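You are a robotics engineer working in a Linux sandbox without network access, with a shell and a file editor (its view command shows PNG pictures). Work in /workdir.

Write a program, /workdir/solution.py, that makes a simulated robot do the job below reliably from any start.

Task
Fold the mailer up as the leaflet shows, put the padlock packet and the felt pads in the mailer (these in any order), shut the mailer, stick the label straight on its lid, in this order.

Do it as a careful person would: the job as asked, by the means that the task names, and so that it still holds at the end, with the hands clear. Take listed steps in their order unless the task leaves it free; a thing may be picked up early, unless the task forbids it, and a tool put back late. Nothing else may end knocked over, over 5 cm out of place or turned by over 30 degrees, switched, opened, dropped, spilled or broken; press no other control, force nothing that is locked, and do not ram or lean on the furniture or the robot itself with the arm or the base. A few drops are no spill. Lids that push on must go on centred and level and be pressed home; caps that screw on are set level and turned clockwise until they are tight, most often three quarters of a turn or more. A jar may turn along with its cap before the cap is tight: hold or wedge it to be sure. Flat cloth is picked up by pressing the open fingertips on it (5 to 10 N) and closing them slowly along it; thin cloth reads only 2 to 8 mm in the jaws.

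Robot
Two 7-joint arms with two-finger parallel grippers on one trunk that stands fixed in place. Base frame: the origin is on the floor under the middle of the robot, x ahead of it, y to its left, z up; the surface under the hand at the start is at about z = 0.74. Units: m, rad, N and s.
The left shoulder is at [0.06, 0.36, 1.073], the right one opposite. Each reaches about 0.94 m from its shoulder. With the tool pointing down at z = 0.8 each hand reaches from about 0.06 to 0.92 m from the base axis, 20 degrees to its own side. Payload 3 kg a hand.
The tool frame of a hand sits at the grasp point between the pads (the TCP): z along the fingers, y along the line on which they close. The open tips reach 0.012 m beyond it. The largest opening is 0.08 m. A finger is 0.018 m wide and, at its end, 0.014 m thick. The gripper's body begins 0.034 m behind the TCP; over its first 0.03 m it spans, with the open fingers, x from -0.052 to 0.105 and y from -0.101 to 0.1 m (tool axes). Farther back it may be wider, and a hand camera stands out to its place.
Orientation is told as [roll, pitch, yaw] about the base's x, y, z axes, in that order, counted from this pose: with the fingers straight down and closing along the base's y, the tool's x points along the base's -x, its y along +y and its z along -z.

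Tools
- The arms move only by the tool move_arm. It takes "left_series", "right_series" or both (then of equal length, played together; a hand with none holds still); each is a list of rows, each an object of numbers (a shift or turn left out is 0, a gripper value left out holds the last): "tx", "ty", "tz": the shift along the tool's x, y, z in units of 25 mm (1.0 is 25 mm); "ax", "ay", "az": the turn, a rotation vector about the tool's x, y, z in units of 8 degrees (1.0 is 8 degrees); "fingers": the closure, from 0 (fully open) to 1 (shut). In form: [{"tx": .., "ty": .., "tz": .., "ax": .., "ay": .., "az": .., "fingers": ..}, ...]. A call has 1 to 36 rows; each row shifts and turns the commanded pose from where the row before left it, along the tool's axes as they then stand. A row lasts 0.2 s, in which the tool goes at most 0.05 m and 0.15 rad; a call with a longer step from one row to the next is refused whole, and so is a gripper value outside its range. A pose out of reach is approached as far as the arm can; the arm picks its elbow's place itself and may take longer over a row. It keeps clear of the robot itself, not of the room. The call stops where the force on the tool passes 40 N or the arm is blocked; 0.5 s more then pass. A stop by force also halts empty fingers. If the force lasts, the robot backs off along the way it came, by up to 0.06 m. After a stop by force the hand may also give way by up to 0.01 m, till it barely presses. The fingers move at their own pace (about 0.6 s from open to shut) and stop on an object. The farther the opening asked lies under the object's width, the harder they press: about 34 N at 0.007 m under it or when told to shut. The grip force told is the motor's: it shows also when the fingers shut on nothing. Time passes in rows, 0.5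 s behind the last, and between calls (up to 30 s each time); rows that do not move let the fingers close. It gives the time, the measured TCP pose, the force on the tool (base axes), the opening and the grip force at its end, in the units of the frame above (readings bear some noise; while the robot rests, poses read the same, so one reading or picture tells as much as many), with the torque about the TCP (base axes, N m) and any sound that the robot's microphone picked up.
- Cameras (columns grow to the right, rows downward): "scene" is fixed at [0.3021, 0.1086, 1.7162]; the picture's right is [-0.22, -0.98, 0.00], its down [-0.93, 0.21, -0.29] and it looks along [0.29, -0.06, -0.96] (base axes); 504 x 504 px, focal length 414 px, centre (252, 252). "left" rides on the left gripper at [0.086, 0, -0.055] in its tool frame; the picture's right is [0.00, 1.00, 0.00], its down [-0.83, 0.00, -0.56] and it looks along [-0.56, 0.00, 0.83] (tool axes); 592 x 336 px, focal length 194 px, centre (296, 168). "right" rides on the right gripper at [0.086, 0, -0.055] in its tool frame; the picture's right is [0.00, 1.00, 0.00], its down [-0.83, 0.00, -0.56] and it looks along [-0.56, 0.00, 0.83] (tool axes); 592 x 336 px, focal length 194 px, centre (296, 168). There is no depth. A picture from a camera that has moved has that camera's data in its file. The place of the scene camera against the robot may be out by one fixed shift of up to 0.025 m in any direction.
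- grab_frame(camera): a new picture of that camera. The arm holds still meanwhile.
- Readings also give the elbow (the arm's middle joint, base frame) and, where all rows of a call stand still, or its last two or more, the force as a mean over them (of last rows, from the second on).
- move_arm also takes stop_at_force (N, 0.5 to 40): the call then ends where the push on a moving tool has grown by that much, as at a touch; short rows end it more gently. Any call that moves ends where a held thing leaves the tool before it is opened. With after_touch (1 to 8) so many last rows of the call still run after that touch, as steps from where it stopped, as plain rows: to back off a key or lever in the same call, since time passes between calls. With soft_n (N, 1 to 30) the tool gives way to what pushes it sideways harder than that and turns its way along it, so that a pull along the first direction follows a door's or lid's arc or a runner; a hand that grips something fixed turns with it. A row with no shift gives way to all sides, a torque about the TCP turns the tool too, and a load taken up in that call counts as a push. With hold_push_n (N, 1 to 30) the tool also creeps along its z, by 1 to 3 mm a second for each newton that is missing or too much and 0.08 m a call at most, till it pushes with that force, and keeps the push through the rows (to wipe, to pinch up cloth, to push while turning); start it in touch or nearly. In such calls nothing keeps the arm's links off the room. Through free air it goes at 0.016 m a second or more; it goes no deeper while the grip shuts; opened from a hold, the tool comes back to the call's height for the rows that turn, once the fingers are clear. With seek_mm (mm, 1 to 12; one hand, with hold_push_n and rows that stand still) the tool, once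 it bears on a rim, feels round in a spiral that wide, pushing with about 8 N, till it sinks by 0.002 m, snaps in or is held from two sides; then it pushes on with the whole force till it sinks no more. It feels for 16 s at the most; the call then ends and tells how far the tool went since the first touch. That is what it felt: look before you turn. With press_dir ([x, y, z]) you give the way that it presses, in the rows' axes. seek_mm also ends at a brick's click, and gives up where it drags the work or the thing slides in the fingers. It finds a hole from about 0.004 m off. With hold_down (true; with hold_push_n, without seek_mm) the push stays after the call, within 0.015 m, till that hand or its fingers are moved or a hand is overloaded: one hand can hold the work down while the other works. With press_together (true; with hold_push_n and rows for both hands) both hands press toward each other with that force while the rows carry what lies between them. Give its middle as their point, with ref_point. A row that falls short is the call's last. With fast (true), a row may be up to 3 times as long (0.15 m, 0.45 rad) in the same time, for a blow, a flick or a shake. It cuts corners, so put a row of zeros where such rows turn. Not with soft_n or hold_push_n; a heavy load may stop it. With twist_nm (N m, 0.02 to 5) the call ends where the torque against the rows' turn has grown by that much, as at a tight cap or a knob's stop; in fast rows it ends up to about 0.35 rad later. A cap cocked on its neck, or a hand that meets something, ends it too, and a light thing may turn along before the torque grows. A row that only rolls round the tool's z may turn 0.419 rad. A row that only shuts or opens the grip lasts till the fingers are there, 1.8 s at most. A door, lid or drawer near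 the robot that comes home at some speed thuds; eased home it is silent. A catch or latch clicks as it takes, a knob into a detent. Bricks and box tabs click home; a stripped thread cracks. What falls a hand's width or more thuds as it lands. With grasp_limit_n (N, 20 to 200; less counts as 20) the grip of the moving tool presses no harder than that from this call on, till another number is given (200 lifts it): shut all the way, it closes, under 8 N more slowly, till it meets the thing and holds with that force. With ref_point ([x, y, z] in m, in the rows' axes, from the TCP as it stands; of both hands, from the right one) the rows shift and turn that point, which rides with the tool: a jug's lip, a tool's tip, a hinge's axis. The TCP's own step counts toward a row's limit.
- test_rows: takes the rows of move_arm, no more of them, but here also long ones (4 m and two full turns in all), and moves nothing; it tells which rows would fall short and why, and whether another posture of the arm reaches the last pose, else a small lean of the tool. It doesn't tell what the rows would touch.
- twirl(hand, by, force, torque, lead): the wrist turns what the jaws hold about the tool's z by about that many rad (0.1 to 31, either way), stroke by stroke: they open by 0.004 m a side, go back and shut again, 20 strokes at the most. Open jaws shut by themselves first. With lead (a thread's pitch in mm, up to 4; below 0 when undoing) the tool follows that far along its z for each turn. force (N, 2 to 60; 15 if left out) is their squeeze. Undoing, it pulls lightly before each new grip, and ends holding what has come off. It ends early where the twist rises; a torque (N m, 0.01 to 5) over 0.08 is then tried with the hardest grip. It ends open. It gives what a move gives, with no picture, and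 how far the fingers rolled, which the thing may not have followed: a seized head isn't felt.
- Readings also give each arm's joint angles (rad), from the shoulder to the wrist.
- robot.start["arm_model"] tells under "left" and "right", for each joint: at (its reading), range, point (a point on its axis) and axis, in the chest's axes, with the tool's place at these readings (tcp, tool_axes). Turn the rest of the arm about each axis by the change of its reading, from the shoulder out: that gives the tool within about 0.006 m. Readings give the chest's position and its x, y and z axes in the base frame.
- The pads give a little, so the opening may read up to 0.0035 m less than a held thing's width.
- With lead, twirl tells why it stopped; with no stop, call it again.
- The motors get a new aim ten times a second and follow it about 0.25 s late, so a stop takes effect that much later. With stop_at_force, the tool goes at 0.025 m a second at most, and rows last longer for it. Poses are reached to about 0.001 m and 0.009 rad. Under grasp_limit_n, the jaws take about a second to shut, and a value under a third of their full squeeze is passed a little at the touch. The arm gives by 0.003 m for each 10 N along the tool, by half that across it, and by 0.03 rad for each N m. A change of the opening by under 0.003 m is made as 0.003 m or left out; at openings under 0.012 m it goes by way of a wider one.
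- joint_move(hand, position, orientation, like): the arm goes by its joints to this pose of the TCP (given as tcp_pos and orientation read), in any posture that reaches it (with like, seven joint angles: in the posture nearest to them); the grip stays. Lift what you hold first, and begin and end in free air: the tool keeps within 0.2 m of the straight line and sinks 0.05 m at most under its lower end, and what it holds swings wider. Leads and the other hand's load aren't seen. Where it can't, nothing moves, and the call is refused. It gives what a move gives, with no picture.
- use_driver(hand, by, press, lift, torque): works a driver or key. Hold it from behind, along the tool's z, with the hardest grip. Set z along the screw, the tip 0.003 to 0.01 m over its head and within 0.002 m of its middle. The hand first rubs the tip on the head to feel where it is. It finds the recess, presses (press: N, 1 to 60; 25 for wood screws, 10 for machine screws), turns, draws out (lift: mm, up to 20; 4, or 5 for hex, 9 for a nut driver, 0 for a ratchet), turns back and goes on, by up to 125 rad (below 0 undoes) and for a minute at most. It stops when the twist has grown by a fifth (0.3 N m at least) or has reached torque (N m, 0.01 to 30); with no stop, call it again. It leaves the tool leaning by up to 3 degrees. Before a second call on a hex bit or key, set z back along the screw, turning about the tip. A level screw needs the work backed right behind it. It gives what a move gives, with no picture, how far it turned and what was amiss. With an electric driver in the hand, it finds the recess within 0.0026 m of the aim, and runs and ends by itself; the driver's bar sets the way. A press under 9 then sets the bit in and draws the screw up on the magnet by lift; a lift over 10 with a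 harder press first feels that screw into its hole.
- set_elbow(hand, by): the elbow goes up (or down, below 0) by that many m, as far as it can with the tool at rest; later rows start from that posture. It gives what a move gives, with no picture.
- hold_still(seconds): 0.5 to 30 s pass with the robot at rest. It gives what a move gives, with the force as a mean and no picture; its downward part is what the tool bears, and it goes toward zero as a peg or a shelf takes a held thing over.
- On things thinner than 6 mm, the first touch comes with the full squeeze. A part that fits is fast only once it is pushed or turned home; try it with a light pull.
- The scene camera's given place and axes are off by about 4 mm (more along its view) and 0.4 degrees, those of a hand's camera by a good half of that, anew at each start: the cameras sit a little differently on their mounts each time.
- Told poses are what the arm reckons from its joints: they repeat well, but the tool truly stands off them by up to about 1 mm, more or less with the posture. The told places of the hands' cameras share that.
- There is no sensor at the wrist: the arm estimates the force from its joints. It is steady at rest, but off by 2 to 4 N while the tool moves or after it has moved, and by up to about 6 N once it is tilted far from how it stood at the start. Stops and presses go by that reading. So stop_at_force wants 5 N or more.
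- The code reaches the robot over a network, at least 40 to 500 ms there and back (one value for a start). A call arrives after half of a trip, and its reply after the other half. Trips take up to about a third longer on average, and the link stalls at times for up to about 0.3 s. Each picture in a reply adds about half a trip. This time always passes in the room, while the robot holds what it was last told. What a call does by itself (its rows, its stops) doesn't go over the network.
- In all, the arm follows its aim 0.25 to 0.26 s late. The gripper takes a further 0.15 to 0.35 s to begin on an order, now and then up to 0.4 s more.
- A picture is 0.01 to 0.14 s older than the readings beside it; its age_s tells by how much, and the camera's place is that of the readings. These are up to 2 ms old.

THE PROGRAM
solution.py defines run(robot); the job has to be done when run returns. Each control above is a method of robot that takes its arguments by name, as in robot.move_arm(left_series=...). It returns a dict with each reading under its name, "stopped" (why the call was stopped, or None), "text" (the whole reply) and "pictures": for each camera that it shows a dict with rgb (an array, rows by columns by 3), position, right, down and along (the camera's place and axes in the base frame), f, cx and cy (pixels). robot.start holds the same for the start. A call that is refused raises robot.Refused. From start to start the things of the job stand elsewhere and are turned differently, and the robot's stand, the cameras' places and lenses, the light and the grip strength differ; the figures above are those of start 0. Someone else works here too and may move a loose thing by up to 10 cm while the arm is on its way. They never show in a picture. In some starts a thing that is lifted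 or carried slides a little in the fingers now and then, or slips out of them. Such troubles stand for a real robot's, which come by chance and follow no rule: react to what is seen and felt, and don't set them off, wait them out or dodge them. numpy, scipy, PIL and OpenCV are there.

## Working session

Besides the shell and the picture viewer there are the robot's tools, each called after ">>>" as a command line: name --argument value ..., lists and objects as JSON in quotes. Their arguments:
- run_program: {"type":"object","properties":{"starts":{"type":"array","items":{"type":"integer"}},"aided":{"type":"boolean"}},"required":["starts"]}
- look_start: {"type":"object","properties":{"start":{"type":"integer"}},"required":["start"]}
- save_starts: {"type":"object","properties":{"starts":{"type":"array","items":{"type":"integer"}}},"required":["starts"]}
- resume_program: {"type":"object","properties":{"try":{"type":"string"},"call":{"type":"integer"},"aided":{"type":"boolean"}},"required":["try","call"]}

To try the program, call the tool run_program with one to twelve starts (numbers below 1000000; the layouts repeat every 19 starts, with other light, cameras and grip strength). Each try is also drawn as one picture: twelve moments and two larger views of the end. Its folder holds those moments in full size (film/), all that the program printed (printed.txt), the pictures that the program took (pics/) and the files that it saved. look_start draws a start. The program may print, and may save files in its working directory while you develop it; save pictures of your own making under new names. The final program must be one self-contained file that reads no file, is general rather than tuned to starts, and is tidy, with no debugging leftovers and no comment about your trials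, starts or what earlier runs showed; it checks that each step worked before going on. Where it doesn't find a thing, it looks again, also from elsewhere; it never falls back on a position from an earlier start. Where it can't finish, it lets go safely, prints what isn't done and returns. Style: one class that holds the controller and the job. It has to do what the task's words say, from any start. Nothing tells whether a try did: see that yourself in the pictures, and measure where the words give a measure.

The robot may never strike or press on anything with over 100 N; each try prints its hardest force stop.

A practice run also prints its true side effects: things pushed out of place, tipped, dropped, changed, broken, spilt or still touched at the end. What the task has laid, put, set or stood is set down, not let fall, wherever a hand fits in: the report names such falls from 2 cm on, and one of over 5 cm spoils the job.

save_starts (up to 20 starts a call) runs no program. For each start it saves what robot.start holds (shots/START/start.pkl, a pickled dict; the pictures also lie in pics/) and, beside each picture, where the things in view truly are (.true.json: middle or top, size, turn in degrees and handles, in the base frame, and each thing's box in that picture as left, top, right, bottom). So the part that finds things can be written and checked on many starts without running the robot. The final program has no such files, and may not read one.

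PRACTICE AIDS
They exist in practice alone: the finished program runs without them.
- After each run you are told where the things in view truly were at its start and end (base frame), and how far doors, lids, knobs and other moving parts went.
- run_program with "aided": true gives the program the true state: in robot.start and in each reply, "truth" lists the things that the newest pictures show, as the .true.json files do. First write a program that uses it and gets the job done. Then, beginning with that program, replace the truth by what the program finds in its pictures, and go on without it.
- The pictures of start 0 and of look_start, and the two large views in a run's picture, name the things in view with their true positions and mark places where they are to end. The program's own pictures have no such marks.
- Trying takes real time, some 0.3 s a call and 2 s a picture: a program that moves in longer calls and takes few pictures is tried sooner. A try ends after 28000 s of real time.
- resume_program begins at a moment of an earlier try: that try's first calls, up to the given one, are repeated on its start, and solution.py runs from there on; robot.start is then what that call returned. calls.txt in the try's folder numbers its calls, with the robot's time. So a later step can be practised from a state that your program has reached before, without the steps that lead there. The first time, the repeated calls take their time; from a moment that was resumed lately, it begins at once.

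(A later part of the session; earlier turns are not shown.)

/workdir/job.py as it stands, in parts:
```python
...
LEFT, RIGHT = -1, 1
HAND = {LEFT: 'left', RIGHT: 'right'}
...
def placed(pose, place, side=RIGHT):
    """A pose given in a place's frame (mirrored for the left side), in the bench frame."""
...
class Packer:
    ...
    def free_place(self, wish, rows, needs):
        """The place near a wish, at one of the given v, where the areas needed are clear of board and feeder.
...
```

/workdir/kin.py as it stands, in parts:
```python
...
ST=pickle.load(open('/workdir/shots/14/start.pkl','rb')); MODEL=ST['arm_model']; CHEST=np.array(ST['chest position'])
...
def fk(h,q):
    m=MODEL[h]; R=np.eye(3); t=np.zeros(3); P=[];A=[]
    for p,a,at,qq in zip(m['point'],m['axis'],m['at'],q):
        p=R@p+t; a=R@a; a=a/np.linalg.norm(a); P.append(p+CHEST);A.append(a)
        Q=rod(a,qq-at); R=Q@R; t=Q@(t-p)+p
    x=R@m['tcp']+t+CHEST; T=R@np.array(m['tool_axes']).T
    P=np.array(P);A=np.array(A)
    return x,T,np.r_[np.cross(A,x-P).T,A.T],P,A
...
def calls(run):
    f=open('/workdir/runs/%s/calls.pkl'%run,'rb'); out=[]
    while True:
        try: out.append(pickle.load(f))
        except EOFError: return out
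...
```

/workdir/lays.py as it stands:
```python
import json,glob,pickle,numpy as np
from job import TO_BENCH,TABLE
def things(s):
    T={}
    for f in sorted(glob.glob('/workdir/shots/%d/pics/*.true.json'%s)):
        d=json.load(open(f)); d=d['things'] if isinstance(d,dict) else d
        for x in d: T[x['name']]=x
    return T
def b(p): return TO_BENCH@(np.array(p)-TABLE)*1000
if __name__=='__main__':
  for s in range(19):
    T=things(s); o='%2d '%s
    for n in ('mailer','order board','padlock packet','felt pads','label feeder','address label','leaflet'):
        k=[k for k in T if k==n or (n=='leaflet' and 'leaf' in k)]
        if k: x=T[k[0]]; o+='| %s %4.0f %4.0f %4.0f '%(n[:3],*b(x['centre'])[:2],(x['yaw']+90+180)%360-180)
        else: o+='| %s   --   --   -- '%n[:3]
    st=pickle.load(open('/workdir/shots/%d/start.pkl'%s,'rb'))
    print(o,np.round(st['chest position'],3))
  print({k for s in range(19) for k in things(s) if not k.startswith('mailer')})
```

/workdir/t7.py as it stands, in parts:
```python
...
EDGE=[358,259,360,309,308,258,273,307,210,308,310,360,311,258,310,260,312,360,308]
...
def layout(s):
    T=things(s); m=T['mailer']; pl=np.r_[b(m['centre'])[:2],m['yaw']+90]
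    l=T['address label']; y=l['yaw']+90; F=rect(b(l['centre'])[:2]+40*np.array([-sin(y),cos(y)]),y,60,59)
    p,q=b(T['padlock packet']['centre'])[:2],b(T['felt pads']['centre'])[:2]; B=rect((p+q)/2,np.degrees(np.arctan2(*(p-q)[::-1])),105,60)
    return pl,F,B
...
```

View /workdir/runs/060_start190/film.png

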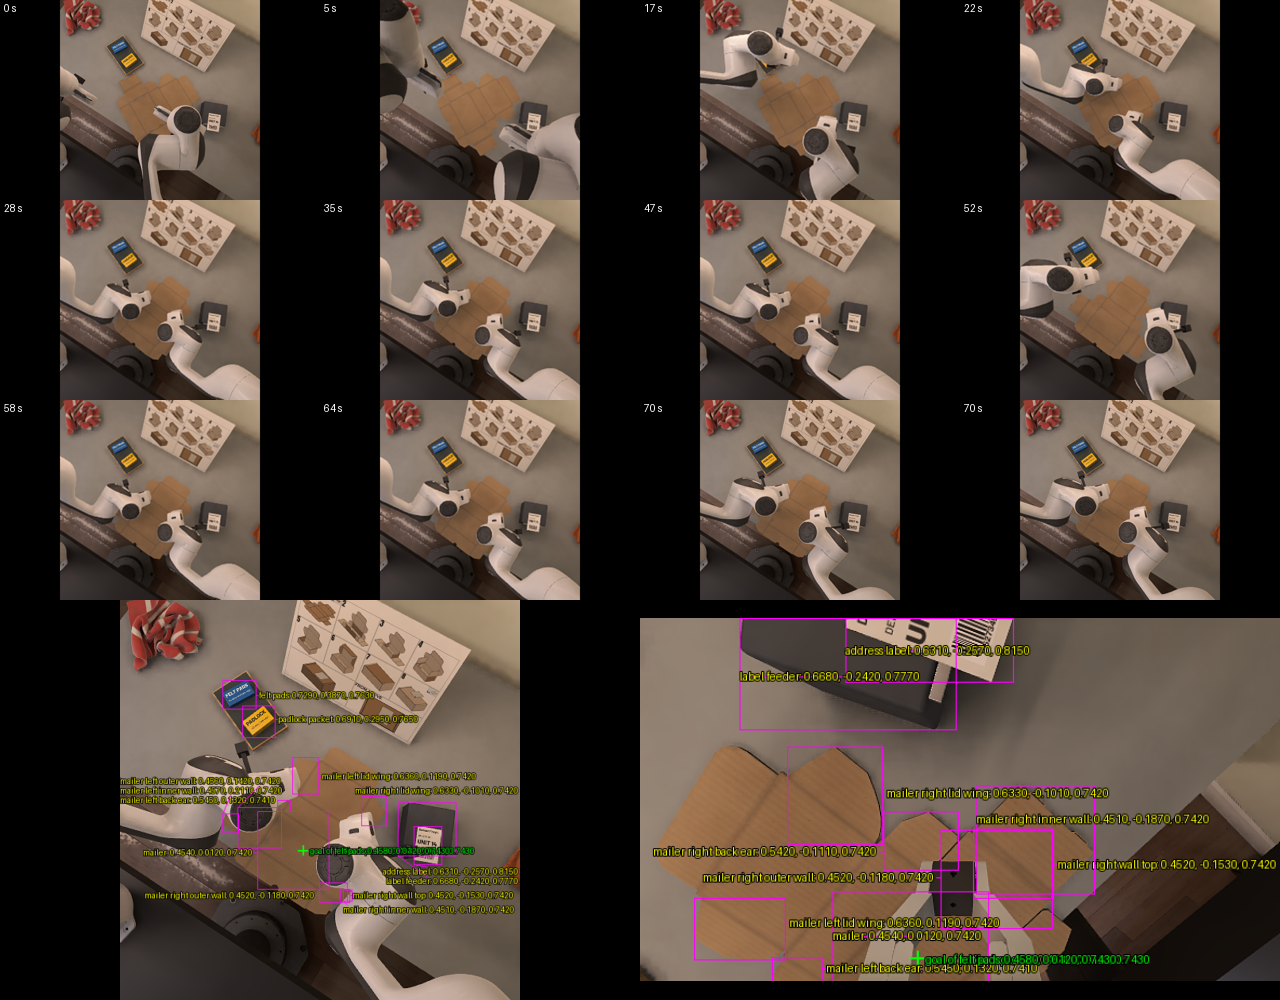

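```bash
cd /workdir && cat jq.py | head -30; cat t3.py; cat fake.py | head -150
```

```text
import pickle,sys,numpy as np
def load(r):
    f=open(f'/workdir/runs/{r}/calls.pkl','rb'); L=[]
    while True:
        try: L.append(pickle.load(f))
        except EOFError: return L
if __name__=='__main__':
    L=load(sys.argv[1]); h=sys.argv[2]
    for i in range(int(sys.argv[3]),int(sys.argv[4])+1):
        k,kw,r=L[i]
        if h+"_elbow" in r: print(i,k,np.round(r[h+'_joint angles'],2),np.round(r[h+'_elbow'],2),np.round(r[h+'_tcp_pos'],2))
from fake import *
import sys,warnings; warnings.filterwarnings('ignore')
from t7 import rect,layout,EDGE,things,b
import job
NEAR=int(os.environ.get('NEAR',0))
STAGES=os.environ.get('ST','wspcl')
class D(Dry):
    def look(s,*a,**k):
        if 'lid' in k.get('unsure',()): s.folds['lid']=90
        return 0
    def holds_card(s,side): return s.robot.g[HAND[side]]<0.005 and abs(abs(relative_pose(s.aim[side],s.box)[0])-64)<25 and s.aim[side][2]<260 or sys._getframe(1).f_code.co_name=='take_flap'
    def label_on_lid(s): s.swing(RIGHT, (LABEL, 20, 170, -90, 0, 0)); return np.array([LABEL,0,0])
    def pick_label(s): Packer.pick_label(s); return True
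    def looks_more_like(s,f): return False
    def bear(s,side,f): s.move({side:[shifted(s.aim[side],w=-3)]}); return True
    def picture(s,side): return None
    def gap(s,side): return 46. if s.card==2 else 0.
    def feel(s,side,depth,step=2): s.move({side:[shifted(s.aim[side],w=-(depth if depth==66 else s.aim[side][2]-(12.5 if NEAR else 26)))]})
    def lay_packet(s,n): s.views=[None]; Packer.lay_packet(s,n); return True
    def slide_mailer(s,*a): Packer.slide_mailer(s,*a); s.out.append('slid:1 %s'%(s.box-s.home)[:2])
    def support(s,p): return 0. if NEAR else 14.
    def watch(s,h):
        for k,Q in dev.hand_parts(s.robot.pose(h),s.robot.g[h]*1000).items():
            for n,O,H in (('feeder',s.around[RIGHT],78),('label',s.label,80),('board',s.around[LEFT],37)):
                Q_=Q[Q[:,2]<H+1]
                if len(Q_):
                    d=np.linalg.norm(Q_[::3,None,:2]-O[None],axis=2).min()
                    if d<12 and not (s.card==2 and n=='board' and k[0]=='f') and not (s.card==1 and n!='board' and k[0]=='f'): s.near[h[0]+':'+k+'/'+n]=min(s.near.get(h[0]+':'+k+'/'+n,99),d)
        if s.card:
            for c in dev.clearance(s.robot.pose(h),s.robot.g[h]*1000,panel_frames(s.box,s.folds),4):
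                k,d=c.split(); k=h[0]+':'+k
                if (k[2]!='f' or s.card>1) and float(d)<2: s.near[k]=min(s.near.get(k,99),float(d))
    def move(s,paths,**kw): Packer.move(s,paths,**kw)
    def play(s,goals,step,options):
        paths=goals[0]; s.robot.watch=s.watch; s.near={}; s.robot.reset(); n=Packer.play(s,goals,step,options); w=s.robot.worst; o=''
        for h in paths:
            if w[HAND[h]][0]<0.06: o+=' %s:q%d'%(HAND[h][0],w[HAND[h]][1])
        if w['arms'][0]<8: o+=' arms %.0f %s/%s'%w['arms']
        if w['short']>1: o+=' SHORT %.0f'%w['short']
        if w['jump']>.6: o+=' jump'
        o+=''.join(' %s %.0f'%kv for kv in s.near.items())
        if o: s.out.append(dev.where()+o)
        return n
def one(s):
    c=D(Fake()); c.folds={}; c.out=[]; c.box,F_,B=layout(s); c.around={LEFT:B,RIGHT:F_}; c.edge=EDGE[s]; T=things(s); c.card=0; l=T['address label']; c.label=rect(b(l['centre'])[:2],l['yaw']+90,30,42.5)
    def ft(p,name,sup,near,reach,boxed=False):
        if reach==50: return np.r_[near[:2],0]
        if NEAR and name=='padlock packet': return c.home+(-124,-10,0)
        t=T['address label' if name=='label' else name]; return np.r_[b(t['centre'])[:2],(t['yaw']+(90 if name=='label' else 0)+90)%180-90]
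    job.find_thing=ft; job.share_in_mailer=lambda *a:1; job.room_beside=lambda *a:np.full(2,60.)
    if 'w' in STAGES:
        for h in HAND: c.swing(h,ABOVE_CORNER)
        c.fold_walls()
    else:
        c.box=np.array([40,c.edge+97,0.]); c.folds={'back wall':75,'lid':-13,'front wall':90}
        c.swing(LEFT,(250,20,250,10,0,0)); c.swing(RIGHT,(170,70,260,90,0,0))
    if 's' in STAGES: c.fold_left_side(); c.fold_right_side()
    else:
        c.bring_clear((0,460), {LEFT: [(235, -140, 190)], RIGHT: [(230, -30, 30), (141, -60, 130)]}); c.out=[]
        c.folds={k:90. for k in PANELS if 'wall' in k or 'ear' in k}; c.folds['lid']=-50; c.folds['tuck flap']=57
    c.out.append('place:0 %s'%c.box[:2])
    c.card=2; c.home=c.box.copy()
    if 'p' in STAGES: c.pack()
    c.card=0
    if 'c' in STAGES: c.close_mailer()
    else:
        c.folds={k:90. for k in PANELS if k!='base'}
        for h in HAND: c.swing(h,ASIDE)
    c.card=1
    if 'l' in STAGES: c.stick_label()
    return c.out+['time:9999 %.0f'%c.reply['time']]
if __name__=='__main__':
    from multiprocessing import Pool
    S=list(map(int,sys.argv[1:])) or range(19)
    with Pool(2) as p: R=p.map(one,S)
    by={}
    for s,out in zip(S,R):
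        for o in out: k,v=o.split(' ',1); by.setdefault(k,[]).append('%d{%s}'%(s,v))
    for k,v in sorted(by.items(),key=lambda kv:int(kv[0].split(':')[1])): print(k,len(v),' '.join(v)[:int(os.environ.get('W',200))])
"""kinematics-only stand-in for the robot"""
from kin import *
import dev
from job import *
class Refused(Exception): pass
class Fake:
    Refused=Refused
    def __init__(s,q=None):
        s.q={h:np.array(q[h] if q else ST[h+'_joint angles'],float) for h in ('left','right')}; s.g={'left':.08,'right':.08}; s.t=0; s.cmd={}
        for h in s.q: s.cmd[h]=fk(h,s.q[h])[:2]
        s.start={**s.rep(),'arm_model':MODEL}; s.reset()
    def reset(s): s.worst={'left':(9,0),'right':(9,0),'arms':(999,),'short':0,'jump':0}
    def rep(s,text=''):
        r={'time':s.t,'stopped':None,'text':text,'chest position':CHEST}
        for h,q in s.q.items():
            x,T,*_=fk(h,q); r[h+'_tcp_pos']=x; r[h+'_orientation']=Rot.from_matrix(T*[-1,1,-1]).as_euler('xyz'); r[h+'_ft_force']=np.zeros(3); r[h+'_finger_gap']=s.g[h]; r[h+'_joint angles']=q.copy()
        return r
    def pose(s,h):
        x,T,*_=fk(h,s.q[h]); return np.r_[TO_BENCH@(x-TABLE)*1000,Rot.from_matrix(TO_BENCH@T*[1,-1,-1]).as_euler('ZYX',degrees=True)]
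    def check(s):
        for h,q in s.q.items():
            r=np.array(MODEL[h]['range']); m=np.minimum(q-r[:,0],r[:,1]-q); s.worst[h]=min(s.worst[h],(m.min(),m.argmin()+1))
        s.worst['arms']=min(s.worst['arms'],dev.arms_apart(*[dev.arm_spheres(MODEL[h],CHEST,s.q[h],s.pose(h),s.g[h]*1000) for h in s.q]))
    def move_arm(s,**kw):
        n=max(len(kw.get(h+'_series',[])) for h in s.q)
        for i in range(n):
            busy=False
            for h in s.q:
                if h+'_series' not in kw: continue
                row=kw[h+'_series'][i]; x,T=s.cmd[h]
                if 'fingers' in row: s.g[h]=.08*(1-row['fingers'])
                if max(abs(v) for k,v in row.items() if k!='fingers')<1e-6: continue
                busy=True
                x=x+T@np.array([row[a] for a in ('tx','ty','tz')])*.025; T=T@Rot.from_rotvec(np.radians(8)*np.array([row[a] for a in ('ax','ay','az')])).as_matrix()
                s.cmd[h]=x,T; q,e=ik(h,s.q[h],x,T,it=12); s.worst['jump']=max(s.worst['jump'],abs(q-s.q[h]).max()); s.q[h]=q
                s.worst['short']=max(s.worst['short'],np.linalg.norm(e[:3])*1000+np.linalg.norm(e[3:])*100)
                if 'fingers' in row: s.g[h]=.08*(1-row['fingers'])
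            s.t+=.2
            if not busy or (i%2 and i<n-1): continue
            for h in s.q:
                if h+'_series' in kw and getattr(s,'watch',None): s.watch(h)
            s.check()
        s.t+=.8
        return s.rep('click')
    def joint_move(s,hand,position,orientation,like):
        x=np.array(position); T=Rot.from_euler('xyz',orientation).as_matrix()*[-1,1,-1]; like=np.array(like); q=like.copy()
        for i in range(15): q,e=ik(hand,q,x,T,pull=lambda q:.7*(like-q))
        s.q[hand]=q; s.cmd[hand]=x,T; s.t+=3; return s.rep()
    def hold_still(s,seconds): s.t+=seconds; return s.rep()
    def summary(s):
        w=s.worst; o='L %.2f q%d R %.2f q%d'%(*w['left'],*w['right'])+' arms %.0f %s/%s'%w['arms']+(' SHORT %.0f'%w['short'] if w['short']>1 else '')+(' jump %.1f'%w['jump'] if w['jump']>.5 else ''); s.reset(); return o
import sys
class Dry(Packer):
    verbose=True; folds=None; skip=(); lim=6; joints=False
    def move(s,paths,**kw):
        s.robot.watch=s.watch if s.folds is not None else None; s.near={}
        ok=super().move(paths,**kw)
        if s.verbose: print('  ',dev.where(),s.robot.summary(),*[HAND[h][0]+str(s.robot.q[HAND[h]].round(2)) for h in paths if s.joints],
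            ' '.join('%s %.0f'%kv for kv in s.near.items()))
        return ok
    def watch(s,h):
        fr={k:v for k,v in panel_frames(s.box,s.folds).items() if dev.SHORT[k] not in s.skip}
        for c in dev.clearance(s.robot.pose(h),s.robot.g[h]*1000,fr,s.lim):
            k,d=c.split(); k=h[0]+':'+k; s.near[k]=min(s.near.get(k,99),float(d))
LONG={v:k for k,v in dev.SHORT.items()}
def F(**kw): return {LONG[k]:v for k,v in kw.items()}
def state(run,n):
    """joint angles and aims after a mark"""
    d=pickle.load(open('/workdir/runs/%s/state_%d.pkl'%(run,n),'rb')); rep=[c for c in calls(run) if 'left_tcp_pos' in c[2]][-1][2]
    c=Dry(Fake({h:rep[h+'_joint angles'] for h in ('left','right')})); c.box=d['box']; return c
```

```bash
cd /workdir && cat > t26.py <<'E'
import pickle,sys,numpy as np
def load(run):
    f=open('runs/%s/calls.pkl'%run,'rb'); out=[]
    while True:
        try: out.append(pickle.load(f))
        except EOFError: return out
if __name__=='__main__':
    C=load(sys.argv[1]); a,b=map(int,sys.argv[2:4]); h=sys.argv[4]
    print(C[0][2]['chest position'],C[0][2]['arm_model'][h]['range'])
    for i in range(a,min(b+1,len(C))):
        k,kw,r=C[i]
        if k=='grab_frame': continue
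        if k=='move_arm' and h+'_series' not in kw: continue
        if k=='joint_move' and kw['hand']!=h: continue
        print(i,k[:5],np.round(r[h+'_tcp_pos'],3),np.round(r[h+'_joint angles'],2),'el',np.round(r[h+'_elbow'],2),r['stopped'] or '')
E
python3 t26.py 060_start205 8 70 left
```

```text
[-0.0001, 0.0, 1.0732] [[-2.86234, 2.86234], [-1.72788, 1.72788], [-2.86234, 2.86234], [0.10472, 3.03687], [-2.86234, 2.86234], [-0.57596, 3.12414], [-3.64774, 2.07694]]
12 move_ [0.54  0.194 0.97 ] [-1.2   0.81  1.67  2.37 -1.23  1.1  -1.56] el [0.22 0.54 1.3 ] 
15 move_ [0.522 0.157 0.764] [-0.66  0.94  1.05  2.31 -1.8   0.98 -0.97] el [0.32 0.47 1.23] 
16 move_ [0.513 0.152 0.756] [-0.64  0.94  1.03  2.32 -1.82  0.99 -0.94] el [0.33 0.47 1.22] 
17 move_ [0.425 0.192 0.756] [-0.73  0.86  1.1   2.54 -1.74  1.08 -0.51] el [0.31 0.48 1.25] 
18 move_ [0.428 0.195 0.865] [-1.08  0.7   1.54  2.64 -1.43  1.09 -0.72] el [0.23 0.5  1.31] 
19 move_ [0.435 0.24  0.97 ] [-1.54  0.91  1.96  2.66 -1.19  1.25 -1.14] el [0.14 0.59 1.29] 
22 move_ [0.355 0.249 0.97 ] [-1.78  1.08  2.07  2.84 -0.96  1.24 -0.66] el [0.07 0.63 1.26] 
26 move_ [0.269 0.15  0.809] [-1.2  -0.04  1.91  2.96 -0.92  0.22 -0.83] el [0.12 0.3  1.39] 
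27 move_ [0.27  0.075 0.797] [-0.75 -0.7   1.88  2.89 -0.74 -0.24 -1.13] el [-0.05  0.15  1.3 ] 
28 move_ [0.27  0.075 0.797] [-0.75 -0.7   1.88  2.89 -0.74 -0.24 -1.13] el [-0.05  0.15  1.3 ] 
29 move_ [0.226 0.075 0.772] [-0.67 -0.75  2.    2.91 -0.66 -0.24 -1.02] el [-0.08  0.15  1.28] 
33 move_ [0.293 0.07  0.846] [-0.48 -0.81  1.68  2.92 -0.7  -0.15 -1.11] el [-0.11  0.18  1.29] 
34 move_ [0.372 0.069 0.888] [-0.69 -0.74  1.56  2.82 -0.8  -0.18 -1.28] el [-0.05  0.16  1.31] 
35 move_ [0.258 0.07  0.846] [-0.32 -0.75  1.63  2.96 -0.69 -0.04 -1.05] el [-0.12  0.21  1.3 ] 
36 move_ [0.249 0.11  0.91 ] [ 0.05 -1.    1.35  2.96  1.1   0.81 -2.63] el [-0.2   0.29  1.26] 
38 move_ [0.435 0.24  0.97 ] [-0.74 -0.84  1.23  2.72  0.77  0.82 -2.53] el [-0.05  0.16  1.31] 
41 move_ [0.434 0.24  1.02 ] [-0.69 -0.92  1.09  2.67  0.7   0.96 -2.52] el [-0.07  0.16  1.3 ] 
42 joint [0.423 0.29  1.02 ] [ 0.3  -0.46 -0.04  2.67 -0.22  0.99 -1.2 ] el [-0.    0.38  1.39] 
43 move_ [0.423 0.29  1.   ] [ 0.29 -0.43 -0.04  2.7  -0.23  0.93 -1.18] el [0.01 0.38 1.4 ] 
51 move_ [0.616 0.158 0.819] [ 0.32  0.52 -0.03  2.07  0.93  0.62 -2.08] el [0.28 0.29 1.31] 
52 move_ [0.435 0.078 0.845] [ 0.44  0.5   0.08  2.    0.3   1.32 -2.81] el [0.26 0.26 1.31] 
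53 move_ [0.38  0.076 0.8  ] [ 0.53  0.41  0.09  2.28  0.34  0.95 -2.81] el [0.23 0.25 1.33] 
54 move_ [0.379 0.076 0.8  ] [ 0.53  0.41  0.09  2.28  0.34  0.95 -2.81] el [0.23 0.25 1.33] 
55 move_ [0.521 0.224 0.872] [ 0.28  0.55 -0.06  1.83  0.18  1.54 -3.02] el [0.29 0.3  1.3 ] 
56 move_ [0.532 0.319 1.021] [ 0.22 -0.09 -0.17  2.29  0.13  1.07 -2.39] el [0.11 0.36 1.4 ] 
60 joint [0.382 0.281 1.02 ] [-1.79  1.18  2.13  2.72 -0.92  1.43 -0.76] el [0.07 0.64 1.23] 
65 move_ [0.272 0.153 0.81 ] [-1.22 -0.03  1.91  2.96 -0.92  0.22 -0.86] el [0.12 0.3  1.39] 
66 move_ [0.273 0.153 0.81 ] [-1.22 -0.03  1.9   2.96 -0.93  0.22 -0.85] el [0.12 0.3  1.39] stopped in row 1 (left hand): the arm was blocked (arm near the robot's body); the commanded pose is now the measured one
67 move_ [0.272 0.152 0.81 ] [-1.2  -0.03  1.9   2.96 -0.94  0.22 -0.84] el [0.12 0.3  1.39] stopped in row 2 (left hand): the arm was blocked (arm near the robot's body); the commanded pose is now the measured one
68 move_ [0.272 0.152 0.81 ] [-1.2  -0.03  1.89  2.96 -0.94  0.22 -0.84] el [0.12 0.3  1.39] stopped in row 1 (left hand): the arm was blocked (arm near the robot's body); the commanded pose is now the measured one
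69 move_ [0.272 0.152 0.81 ] [-1.2  -0.03  1.89  2.96 -0.94  0.22 -0.84] el [0.12 0.3  1.39] stopped in row 1 (left hand): the arm was blocked (arm near the robot's body); the commanded pose is now the measured one
70 move_ [0.272 0.152 0.81 ] [-1.19 -0.03  1.88  2.96 -0.94  0.22 -0.84] el [0.12 0.3  1.39] stopped in row 1 (left hand): the arm was blocked (arm near the robot's body); the commanded pose is now the measured one
```

```bash
cd /workdir && grep -l "robot's body" runs/*/log.txt | head -30; grep -h "robot's body" runs/0[3-6]*/log.txt | grep -v 205 | cut -c1-200 | head -20; python3 t26.py 060_start198 20 36 left; python3 t26.py 060_start198 58 72 left;  cat kin.py
```

```text
runs/030_start14/log.txt
runs/031_start14/log.txt
runs/034_start8/log.txt
runs/036_start8/log.txt
runs/037_start8/log.txt
runs/038_start8/log.txt
runs/039_start8/log.txt
runs/042_start8/log.txt
runs/044_start8/log.txt
runs/048_start8/log.txt
runs/060_start198/log.txt
runs/060_start205/log.txt
154.3 298 R[157 -97 68] LIM r q4=3.01 | right hand out of reach, approached as far as the arm can: row 8 (row 8: the arm would meet the robot's body; short by 0.025 m and 0.0 rad)
155.2 299 R[158 -97 68] LIM r q4=3.01 | right hand out of reach, approached as far as the arm can: row 1 (row 1: the arm would meet the robot's body; short by 0.026 m and 0.0 rad)
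162.3 319 L[-72 -59 54] g2.8/22N R[241 -22 125] LIM r q4=3.03 | right hand out of reach, approached as far as the arm can: row 8 (row 8: the arm would meet the robot's body; short by 0.003 m and 0.052
163.2 321 R[241 -22 125] LIM r q4=3.03 | right hand out of reach, approached as far as the arm can: row 1 (row 1: the arm would meet the robot's body; short by 0.017 m and 0.122 rad)
164.1 322 L[-72 -59 54] g2.8/22N R[241 -22 125] LIM r q4=3.03 | right hand out of reach, approached as far as the arm can: row 1 (row 1: the arm would meet the robot's body; short by 0.012 m and 0.122
165.0 324 R[241 -22 125] LIM r q4=3.03 | right hand out of reach, approached as far as the arm can: row 1 (row 1: the arm would meet the robot's body; short by 0.013 m and 0.122 rad)
154.7 298 R[158 -97 68] LIM r q4=3.00 | right hand out of reach, approached as far as the arm can: row 8 (row 8: the arm would meet the robot's body; short by 0.025 m and 0.0 rad)
 28.2 322 R[56 -147 16] {f-/FW 0, f-/rFE 0} | right hand out of reach, approached as far as the arm can: row 5 (row 5: the arm would meet the robot's body; short by 0.004 m and 0.017 rad)
 52.5 429 L[-40 5 145] LIM l q2=-1.73 | left hand out of reach, approached as far as the arm can: row 6 (row 6: the arm would meet the robot's body; short by 0.013 m and 0.0 rad)
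 38.0 bend_front_c:464 L[-45 -147 20] | left hand out of reach, : row 8 (row 8: the arm would meet the robot's body; short by 0.02 m and 0.0 rad)
 38.9 bend_front_c:464 L[-45 -146 19] | left hand out of reach, : row 1 (row 1: the arm would meet the robot's body; short by 0.027 m and 0.0 rad)
136.9 hold_outer_w:506 R[183 32 112] F[2 3 -2] LIM r q4=3.03 | right hand out of reach, : row 6 (row 6: the arm would meet the robot's body; short by 0.016 m and 0.0 rad)
137.7 hold_outer_w:506 R[183 32 113] F[2 3 -2] LIM r q4=3.03 | right hand out of reach, : row 1 (row 1: the arm would meet the robot's body; short by 0.032 m and 0.0 rad)
 36.9 bend_front_c:511 L[-44 -140 17] | left hand out of reach, : row 8 (row 8: the arm would meet the robot's body; short by 0.019 m and 0.0 rad)
122.1 hold_outer_w:552 R[180 20 75] LIM r q4=2.98 STOP row 8 (right hand): the arm was blocked (arm near the robot's body); 
 37.4 bend_front_c:588 L[-44 -139 18] | left hand out of reach, : row 8 (row 8: the arm would meet the robot's body; short by 0.019 m and 0.0 rad)
 37.3 bend_front_c:593 L[-44 -140 18] | left hand out of reach, : row 8 (row 8: the arm would meet the robot's body; short by 0.019 m and 0.0 rad)
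26  41.4 bend_front_c:637 L[-45 -140 18] | left hand out of reach, : row 8 (row 8: the arm would meet the robot's body; short by 0.019 m and 0.0 rad)
26  40.8 bend_front_c:636 L[-44 -139 18] | left hand out of reach, : row 8 (row 8: the arm would meet the robot's body; short by 0.019 m and 0.0 rad)
116 298.6 raise_side_w:796 R[69 -59 58] g2.9/23N L[-231 -35 130] | left hand out of reach, : row 8 (row 8: the arm would meet the robot's body; short by 0.005 m and 0.087 rad)
[0.0, 0.0, 1.0729] [[-2.86234, 2.86234], [-1.72788, 1.72788], [-2.86234, 2.86234], [0.10472, 3.03687], [-2.86234, 2.86234], [-0.57596, 3.12414], [-3.64774, 2.07694]]
21 move_ [0.306 0.178 0.97 ] [-1.57  1.06  2.12  2.87 -0.92  1.21 -0.42] el [0.13 0.61 1.27] 
25 move_ [0.222 0.078 0.81 ] [-0.4   0.36  1.31  2.8  -1.2   0.61 -0.42] el [0.21 0.34 1.36] 
26 move_ [0.167 0.003 0.758] [ 0.11  0.67  1.    2.62 -1.62  0.74 -0.61] el [0.28 0.26 1.29] 
27 move_ [0.222 0.002 0.796] [ 0.13  0.46  1.03  2.64 -1.65  0.83 -0.54] el [0.23 0.27 1.34] 
28 move_ [0.179 0.002 0.772] [ 0.26  0.57  1.    2.63 -1.68  0.94 -0.42] el [0.24 0.24 1.32] 
32 move_ [ 0.245 -0.002  0.846] [ 0.11  0.26  1.14  2.66 -1.57  0.91 -0.55] el [0.17 0.27 1.37] 
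33 move_ [ 0.325 -0.002  0.888] [-0.06  0.09  1.11  2.62 -1.53  0.69 -0.76] el [0.13 0.29 1.38] 
34 move_ [ 0.211 -0.002  0.846] [ 0.16  0.26  1.2   2.68 -1.5   0.95 -0.51] el [0.16 0.27 1.37] 
35 move_ [0.201 0.038 0.91 ] [ 0.67 -0.35  0.61  2.9  -0.13  0.49 -1.59] el [-0.    0.35  1.39] 
[0.0, 0.0, 1.0729] [[-2.86234, 2.86234], [-1.72788, 1.72788], [-2.86234, 2.86234], [0.10472, 3.03687], [-2.86234, 2.86234], [-0.57596, 3.12414], [-3.64774, 2.07694]]
59 joint [0.335 0.21  1.02 ] [-1.61  1.18  2.19  2.78 -0.87  1.4  -0.54] el [0.12 0.64 1.24] 
64 move_ [0.225 0.082 0.81 ] [-0.26  0.19  1.18  2.84 -1.04  0.45 -0.55] el [0.17 0.31 1.38] 
65 move_ [0.162 0.    0.77 ] [ 0.38  0.53  0.94  2.63 -1.65  0.91 -0.4 ] el [0.22 0.22 1.32] 
66 move_ [ 0.278 -0.002  0.785] [ 0.18  0.48  0.86  2.56 -1.73  0.77 -0.62] el [0.24 0.26 1.33] 
67 move_ [ 0.286 -0.002  0.775] [ 0.19  0.52  0.83  2.54 -1.77  0.78 -0.61] el [0.25 0.26 1.32] 
68 move_ [ 0.288 -0.002  0.772] [ 0.19  0.53  0.82  2.53 -1.77  0.78 -0.62] el [0.25 0.26 1.32] 
69 move_ [ 0.202 -0.     0.836] [ 0.13  0.2   1.12  2.7  -1.4   0.68 -0.66] el [0.15 0.27 1.38] 
71 move_ [0.332 0.211 0.99 ] [ 0.26 -0.68  0.27  2.9   0.22  0.91 -1.43] el [-0.08  0.37  1.37] 
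"""offline arm model"""
import os; os.environ["OMP_NUM_THREADS"]=os.environ["OPENBLAS_NUM_THREADS"]="1"
import pickle,numpy as np
from scipy.spatial.transform import Rotation as Rot
from job import TO_BENCH,TABLE,axes
ST=pickle.load(open('/workdir/shots/14/start.pkl','rb')); MODEL=ST['arm_model']; CHEST=np.array(ST['chest position'])
def rod(a,t):
    K=np.array([[0,-a[2],a[1]],[a[2],0,-a[0]],[-a[1],a[0],0]]); return np.eye(3)+np.sin(t)*K+(1-np.cos(t))*K@K
def fk(h,q):
    m=MODEL[h]; R=np.eye(3); t=np.zeros(3); P=[];A=[]
    for p,a,at,qq in zip(m['point'],m['axis'],m['at'],q):
        p=R@p+t; a=R@a; a=a/np.linalg.norm(a); P.append(p+CHEST);A.append(a)
        Q=rod(a,qq-at); R=Q@R; t=Q@(t-p)+p
    x=R@m['tcp']+t+CHEST; T=R@np.array(m['tool_axes']).T
    P=np.array(P);A=np.array(A)
    return x,T,np.r_[np.cross(A,x-P).T,A.T],P,A
def target(pose): return TO_BENCH.T@pose[:3]/1000+TABLE,TO_BENCH.T@axes(pose)
def err(h,q,x,T):
    x0,T0,J,_,_=fk(h,q); return np.r_[x-x0,Rot.from_matrix(T@T0.T).as_rotvec()],J
def ik(h,q,x,T,W=None,pull=None,it=30):
    q=np.array(q,float); r=np.array(MODEL[h]['range'])
    for i in range(it):
        e,J=err(h,q,x,T)
        if np.abs(e).max()<2e-5 and i>0: break
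        w=np.ones(7) if W is None else W.copy()
        for k in range(3):
            Jw=J*w; d=w*(Jw.T@np.linalg.solve(Jw@Jw.T+1e-5*np.eye(6),e))
            if pull is not None and i==0:
                n=np.linalg.svd(J)[2][-1]; d=d+n*(n@pull(q))
            hit=((q+d<r[:,0])|(q+d>r[:,1]))&(w>0)
            if not hit.any(): break
            w[hit]=0
        d*=min(1,0.3/np.abs(d).max()); q=np.clip(q+d,r[:,0],r[:,1])
    return q,err(h,q,x,T)[0]
def calls(run):
    f=open('/workdir/runs/%s/calls.pkl'%run,'rb'); out=[]
    while True:
        try: out.append(pickle.load(f))
        except EOFError: return out
def manifold(h,pose,q0):
    x,T=target(pose); r=np.array(MODEL[h]['range']); out=[]
    big=dict(MODEL[h]); keep=MODEL[h]['range']; MODEL[h]['range']=[[-9,9]]*7
    q,e=ik(h,q0,x,T,it=200); last=None
    for i in range(400):
        n=np.linalg.svd(fk(h,q)[2])[2][-1]
        if last is not None and n@last<0: n=-n
        last=n; q,e=ik(h,q+0.06*n,x,T); w=(q-r.mean(1)+np.pi)%(2*np.pi)-np.pi+r.mean(1)
        out.append(w)
    MODEL[h]['range']=keep
    return np.array(out)
```

```bash
cd /workdir && cat > t27.py <<'E'
from kin import *
import glob
x,T,J,P,A=fk('left',np.array(ST['left_joint angles'])); print('j1',P[0].round(3),A[0].round(2),'j2',P[1].round(3))
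def show(tag,h,q):
    x,T,J,P,A=fk(h,np.array(q)); sg=np.array([1,1 if h=='left' else -1,1])
    l7=x-0.25*T[:,2]
    print(tag,h[0],np.round(q,2),'j6',(P[5]*sg).round(3),'l7',(l7*sg).round(3),'d6 %.3f'%np.linalg.norm(P[5]-P[1]),'d7 %.3f'%np.linalg.norm(l7-P[1]))
for r in sorted(glob.glob('runs/*/calls.pkl')):
    run=r.split('/')[1]
    try: C=calls(run)
    except Exception as e: continue
    last=-9
    for i,(k,kw,rep) in enumerate(C):
        t=rep.get('text','')
        if "robot's body" in t and i>last+6:
            last=i
            h='left' if ('left hand' in t) else 'right'
            show(run+' %d %s'%(i,'BLK' if rep['stopped'] else 'short'),h,rep[h+'_joint angles'])
C=calls('060_start205')
for i in (26,27,29,35,36): show('ok %d'%i,'left',C[i][2]['left_joint angles'])
C=calls('060_start198')
for i in (25,64,65): show('ok %d'%i,'left',C[i][2]['left_joint angles'])
E
python3 t27.py
```

```text
j1 [0.06  0.36  1.073] [ 0.  0. -1.] j2 [0.06  0.36  1.073]
030_start14 16 short r [ 2.45 -0.05 -1.98  3.01 -0.41  0.12  0.98] j6 [0.25  0.262 1.015] l7 [0.307 0.194 1.058] d6 0.222 d7 0.298
030_start14 23 short r [ 1.08 -0.35 -1.23  3.03 -0.84  0.16 -0.22] j6 [0.273 0.377 1.045] l7 [0.333 0.332 1.107] d6 0.216 d7 0.277
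031_start14 18 short r [ 2.43 -0.06 -1.98  3.   -0.46  0.13  1.01] j6 [0.255 0.262 1.015] l7 [0.309 0.193 1.058] d6 0.226 d7 0.300
034_start8 17 short r [ 1.1   0.31 -0.06  2.88 -0.3  -0.05  0.71] j6 [0.182 0.153 0.962] l7 [0.202 0.067 1.006] d6 0.265 d7 0.332
034_start8 30 short l [-0.39 -1.73  1.82  2.57  1.92  0.83 -0.08] j6 [0.171 0.03  0.979] l7 [0.208 0.029 1.07 ] d6 0.360 d7 0.362
036_start8 23 short l [ 0.26  0.57  0.94  2.63 -1.64  0.75 -0.49] j6 [0.165 0.048 0.981] l7 [0.077 0.007 0.996] d6 0.342 d7 0.362
036_start8 64 short r [-2.02  0.42  2.04  3.03 -0.92  0.48 -1.97] j6 [0.273 0.342 1.059] l7 [0.327 0.273 1.103] d6 0.214 d7 0.282
037_start8 24 short l [ 0.2   0.59  0.92  2.62 -1.59  0.65 -0.6 ] j6 [0.19  0.055 0.976] l7 [0.11  0.005 1.001] d6 0.346 d7 0.366
037_start8 59 BLK r [-1.21  0.12  1.52  2.98 -0.62  0.19 -2.32] j6 [0.271 0.286 1.022] l7 [0.324 0.216 1.064] d6 0.230 d7 0.301
038_start8 24 short l [ 0.15  0.63  0.95  2.62 -1.6   0.69 -0.61] j6 [0.192 0.054 0.975] l7 [0.113 0.003 1.001] d6 0.347 d7 0.368
039_start8 24 short l [ 0.15  0.62  0.96  2.62 -1.6   0.69 -0.61] j6 [0.192 0.054 0.976] l7 [0.112 0.004 1.002] d6 0.347 d7 0.367
042_start8 26 short l [ 0.14  0.64  0.96  2.62 -1.61  0.7  -0.61] j6 [0.191 0.055 0.976] l7 [0.111 0.004 1.001] d6 0.346 d7 0.367
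044_start8 26 short l [ 0.16  0.61  0.94  2.62 -1.6   0.68 -0.61] j6 [0.192 0.055 0.976] l7 [0.112 0.005 1.001] d6 0.346 d7 0.366
044_start8 116 short l [-1.41  1.29  1.54  2.82 -1.61  1.14  0.61] j6 [0.337 0.296 1.06 ] l7 [0.343 0.215 1.115] d6 0.285 d7 0.321
044_start8 123 short l [-1.41  1.29  1.54  2.82 -1.61  1.14  0.6 ] j6 [0.337 0.298 1.058] l7 [0.344 0.218 1.114] d6 0.285 d7 0.320
048_start8 26 short l [ 0.16  0.61  0.94  2.62 -1.59  0.67 -0.61] j6 [0.192 0.055 0.976] l7 [0.112 0.004 1.002] d6 0.346 d7 0.367
060_start198 26 short l [ 0.11  0.67  1.    2.62 -1.62  0.74 -0.61] j6 [0.19  0.053 0.976] l7 [0.11  0.002 1.001] d6 0.348 d7 0.369
060_start205 66 BLK l [-1.22 -0.03  1.9   2.96 -0.93  0.22 -0.85] j6 [0.241 0.213 1.024] l7 [0.232 0.12  1.054] d6 0.238 d7 0.296
ok 26 l [-1.2  -0.04  1.91  2.96 -0.92  0.22 -0.83] j6 [0.238 0.209 1.024] l7 [0.228 0.116 1.054] d6 0.239 d7 0.297
ok 27 l [-0.75 -0.7   1.88  2.89 -0.74 -0.24 -1.13] j6 [0.199 0.155 0.995] l7 [0.145 0.075 1.013] d6 0.260 d7 0.303
ok 29 l [-0.67 -0.75  2.    2.91 -0.66 -0.24 -1.02] j6 [0.163 0.149 0.974] l7 [0.101 0.075 0.988] d6 0.254 d7 0.300
ok 35 l [-0.32 -0.75  1.63  2.96 -0.69 -0.04 -1.05] j6 [0.153 0.147 1.028] l7 [0.092 0.071 1.031] d6 0.236 d7 0.294
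ok 36 l [ 0.05 -1.    1.35  2.96  1.1   0.81 -2.63] j6 [0.116 0.13  1.09 ] l7 [0.185 0.099 1.151] d6 0.237 d7 0.300
ok 25 l [-0.4   0.36  1.31  2.8  -1.2   0.61 -0.42] j6 [0.226 0.128 1.029] l7 [0.182 0.044 1.054] d6 0.288 d7 0.339
ok 64 l [-0.26  0.19  1.18  2.84 -1.04  0.45 -0.55] j6 [0.22  0.137 1.028] l7 [0.185 0.05  1.055] d6 0.278 d7 0.335
ok 65 l [ 0.38  0.53  0.94  2.63 -1.65  0.91 -0.4 ] j6 [0.129 0.034 0.99 ] l7 [0.036 0.002 0.986] d6 0.343 d7 0.369
```

```bash
cd /workdir && cat > t28.py <<'E'
from fake import *
from t7 import rect,layout,EDGE,things,b
import types
for s in range(19):
    c=Packer.__new__(Packer); box,F_,B=layout(s); c.around={LEFT:B,RIGHT:F_}; e=EDGE[s]
    flat = [(232, -60, 60), (150, -122, 122), (142, 122, 235)]
    def clear(place,side,areas):
        u,v=(c.around[side]-place[:2]).T
        return min(np.min(np.max([side*u-x,f-v,v-k],axis=0)) for x,f,k in areas)
    g=c.free_place((40,e),[e+97],{LEFT:flat,RIGHT:flat+[(190,60,130)]})
    g2=c.free_place((40,e),[e+97],{LEFT:flat+[(190,60,130)],RIGHT:flat+[(190,60,130)]})
    g3=c.free_place((-40,e),[e+97],{LEFT:flat+[(190,60,130)],RIGHT:flat})
    dv=[placed(np.array([159,68,0,0,0,0.]),g,h)[1]-placed(np.array([159,68,0,0,0,0.]),box,h)[1] for h in HAND]
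    print(s,'edge',e,'box',box.round(0),'goal u',g[0],g2[0],g3[0],'clear L %.0f (cam %.0f) R %.0f'%(clear(g,LEFT,flat),clear(g,LEFT,[(190,60,130)]),clear(g,RIGHT,flat+[(190,60,130)])),'dv',np.round(dv))
E
python3 t28.py
```

```text
0 edge 358 box [-56. 500. -28.] goal u -20.0 -20.0 -40.0 clear L 59 (cam 50) R 30 dv [-112.   38.]
1 edge 259 box [-61. 359.  13.] goal u 40.0 40.0 -20.0 clear L 86 (cam 128) R 59 dv [ 35. -37.]
2 edge 360 box [-58. 518.  10.] goal u 40.0 40.0 -20.0 clear L 72 (cam 73) R 30 dv [-32. -88.]
3 edge 309 box [ 19. 450.  -3.] goal u 40.0 40.0 40.0 clear L 68 (cam 28) R 35 dv [-52. -36.]
4 edge 308 box [-97. 469.  -8.] goal u 20.0 20.0 -40.0 clear L 165 (cam 127) R 28 dv [-85. -41.]
5 edge 258 box [ 17. 364.  -6.] goal u 40.0 40.0 -10.0 clear L 75 (cam 117) R 39 dv [-25.   8.]
6 edge 273 box [-53. 384.  19.] goal u -10.0 -10.0 -40.0 clear L 101 (cam 98) R 25 dv [ 41. -62.]
7 edge 307 box [ 64. 493. -21.] goal u 40.0 40.0 -40.0 clear L 73 (cam 89) R 95 dv [-141.  -28.]
8 edge 210 box [ 46. 366. -13.] goal u 40.0 40.0 10.0 clear L 54 (cam 44) R 52 dv [-93. -21.]
9 edge 308 box [ 71. 476.  32.] goal u 130.0 130.0 130.0 clear L 27 (cam 69) R 41 dv [  24. -145.]
10 edge 310 box [ -4. 436.  18.] goal u 40.0 40.0 -40.0 clear L 149 (cam 154) R 44 dv [ 23. -75.]
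11 edge 360 box [ 20. 471.  -4.] goal u 40.0 40.0 20.0 clear L 49 (cam 91) R 51 dv [-25.  -3.]
12 edge 311 box [ 32. 459.  15.] goal u 40.0 40.0 -30.0 clear L 56 (cam 98) R 31 dv [ -8. -90.]
13 edge 258 box [ 13. 431. -16.] goal u 40.0 40.0 -40.0 clear L 78 (cam 101) R 61 dv [-117.  -30.]
14 edge 310 box [ 30. 485.  -1.] goal u 40.0 40.0 10.0 clear L 72 (cam 55) R 118 dv [-81. -75.]
15 edge 260 box [-29. 388. -22.] goal u -30.0 -30.0 -40.0 clear L 69 (cam 111) R 29 dv [-86.  34.]
16 edge 312 box [ 54. 410. -12.] goal u 40.0 40.0 40.0 clear L 30 (cam 56) R 71 dv [-33.  34.]
17 edge 360 box [-22. 463.  -9.] goal u 20.0 20.0 -40.0 clear L 115 (cam 139) R 32 dv [-30.  20.]
18 edge 308 box [-28. 450.  -4.] goal u 40.0 40.0 -30.0 clear L 95 (cam 131) R 50 dv [-56. -34.]
```

```bash
cd /workdir && cat > t29.py <<'E'
from kin import *
import glob,sys,re
# per run: calls where the wrist is near the shoulder
for r in sorted(glob.glob('runs/0[4-6]*/calls.pkl')):
    run=r.split('/')[1]; lay=int(run.split('start')[1])%19
    try: C=calls(run)
    except Exception: continue
    if len(C)<60 or C[0][2]['time']>1: continue
    names={}
    for l in open('runs/%s/full.txt'%run) if os.path.exists('runs/%s/full.txt'%run) else []:
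        m=re.match(r'(\d+) +[\d.]+ (\w+):',l)
        if m: names[int(m[1])]=m[2]
    out={}
    for i,(k,kw,rep) in enumerate(C):
        if k!='move_arm': continue
        for h in ('left','right'):
            if h+'_series' in kw and rep[h+'_joint angles'][3]>2.92:
                key=h[0]+':'+names.get(i,'?'); out[key]=max(out.get(key,0),rep[h+'_joint angles'][3])
    print(run,'L%d'%lay,len(C),' '.join('%s=%.2f'%kv for kv in out.items()))
E
python3 t29.py
```

```text
042_start0 L0 270 
042_start12 L12 127 
042_start8 L8 106 
044_start0 L0 228 
044_start12 L12 151 
044_start14 L14 232 
044_start8 L8 220 l:fold_walls=3.03 l:take_front_w=2.94
044_start9 L9 193 
048_start12 L12 290 
048_start14 L14 308 
048_start15 L15 304 l:crease_walls=3.00 l:fold_walls=2.93
048_start8 L8 282 l:fold_walls=2.98
048_start9 L9 305 
049_start1 L1 309 
049_start2 L2 308 
049_start3 L3 304 
049_start4 L4 314 
049_start5 L5 219 
049_start6 L6 156 
050_start5 L5 77 
051_start5 L5 108 
052_start5 L5 92 
053_start25 L6 254 l:crease_walls=3.00 l:bend_back_cr=2.93 l:fold_walls=2.94
053_start26 L7 282 
053_start29 L10 311 
053_start30 L11 327 
053_start32 L13 309 
053_start35 L16 307 
053_start36 L17 300 
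053_start37 L18 308 
060_start192 L2 305 
060_start196 L6 304 l:crease_walls=2.99 l:bend_back_cr=2.93 l:fold_walls=2.93
060_start198 L8 307 
060_start199 L9 303 
060_start201 L11 306 
060_start205 L15 72 l:crease_walls=2.96 l:bend_back_cr=2.96 l:fold_walls=2.96 l:fold_front_w=2.96
060_start207 L17 309 
```

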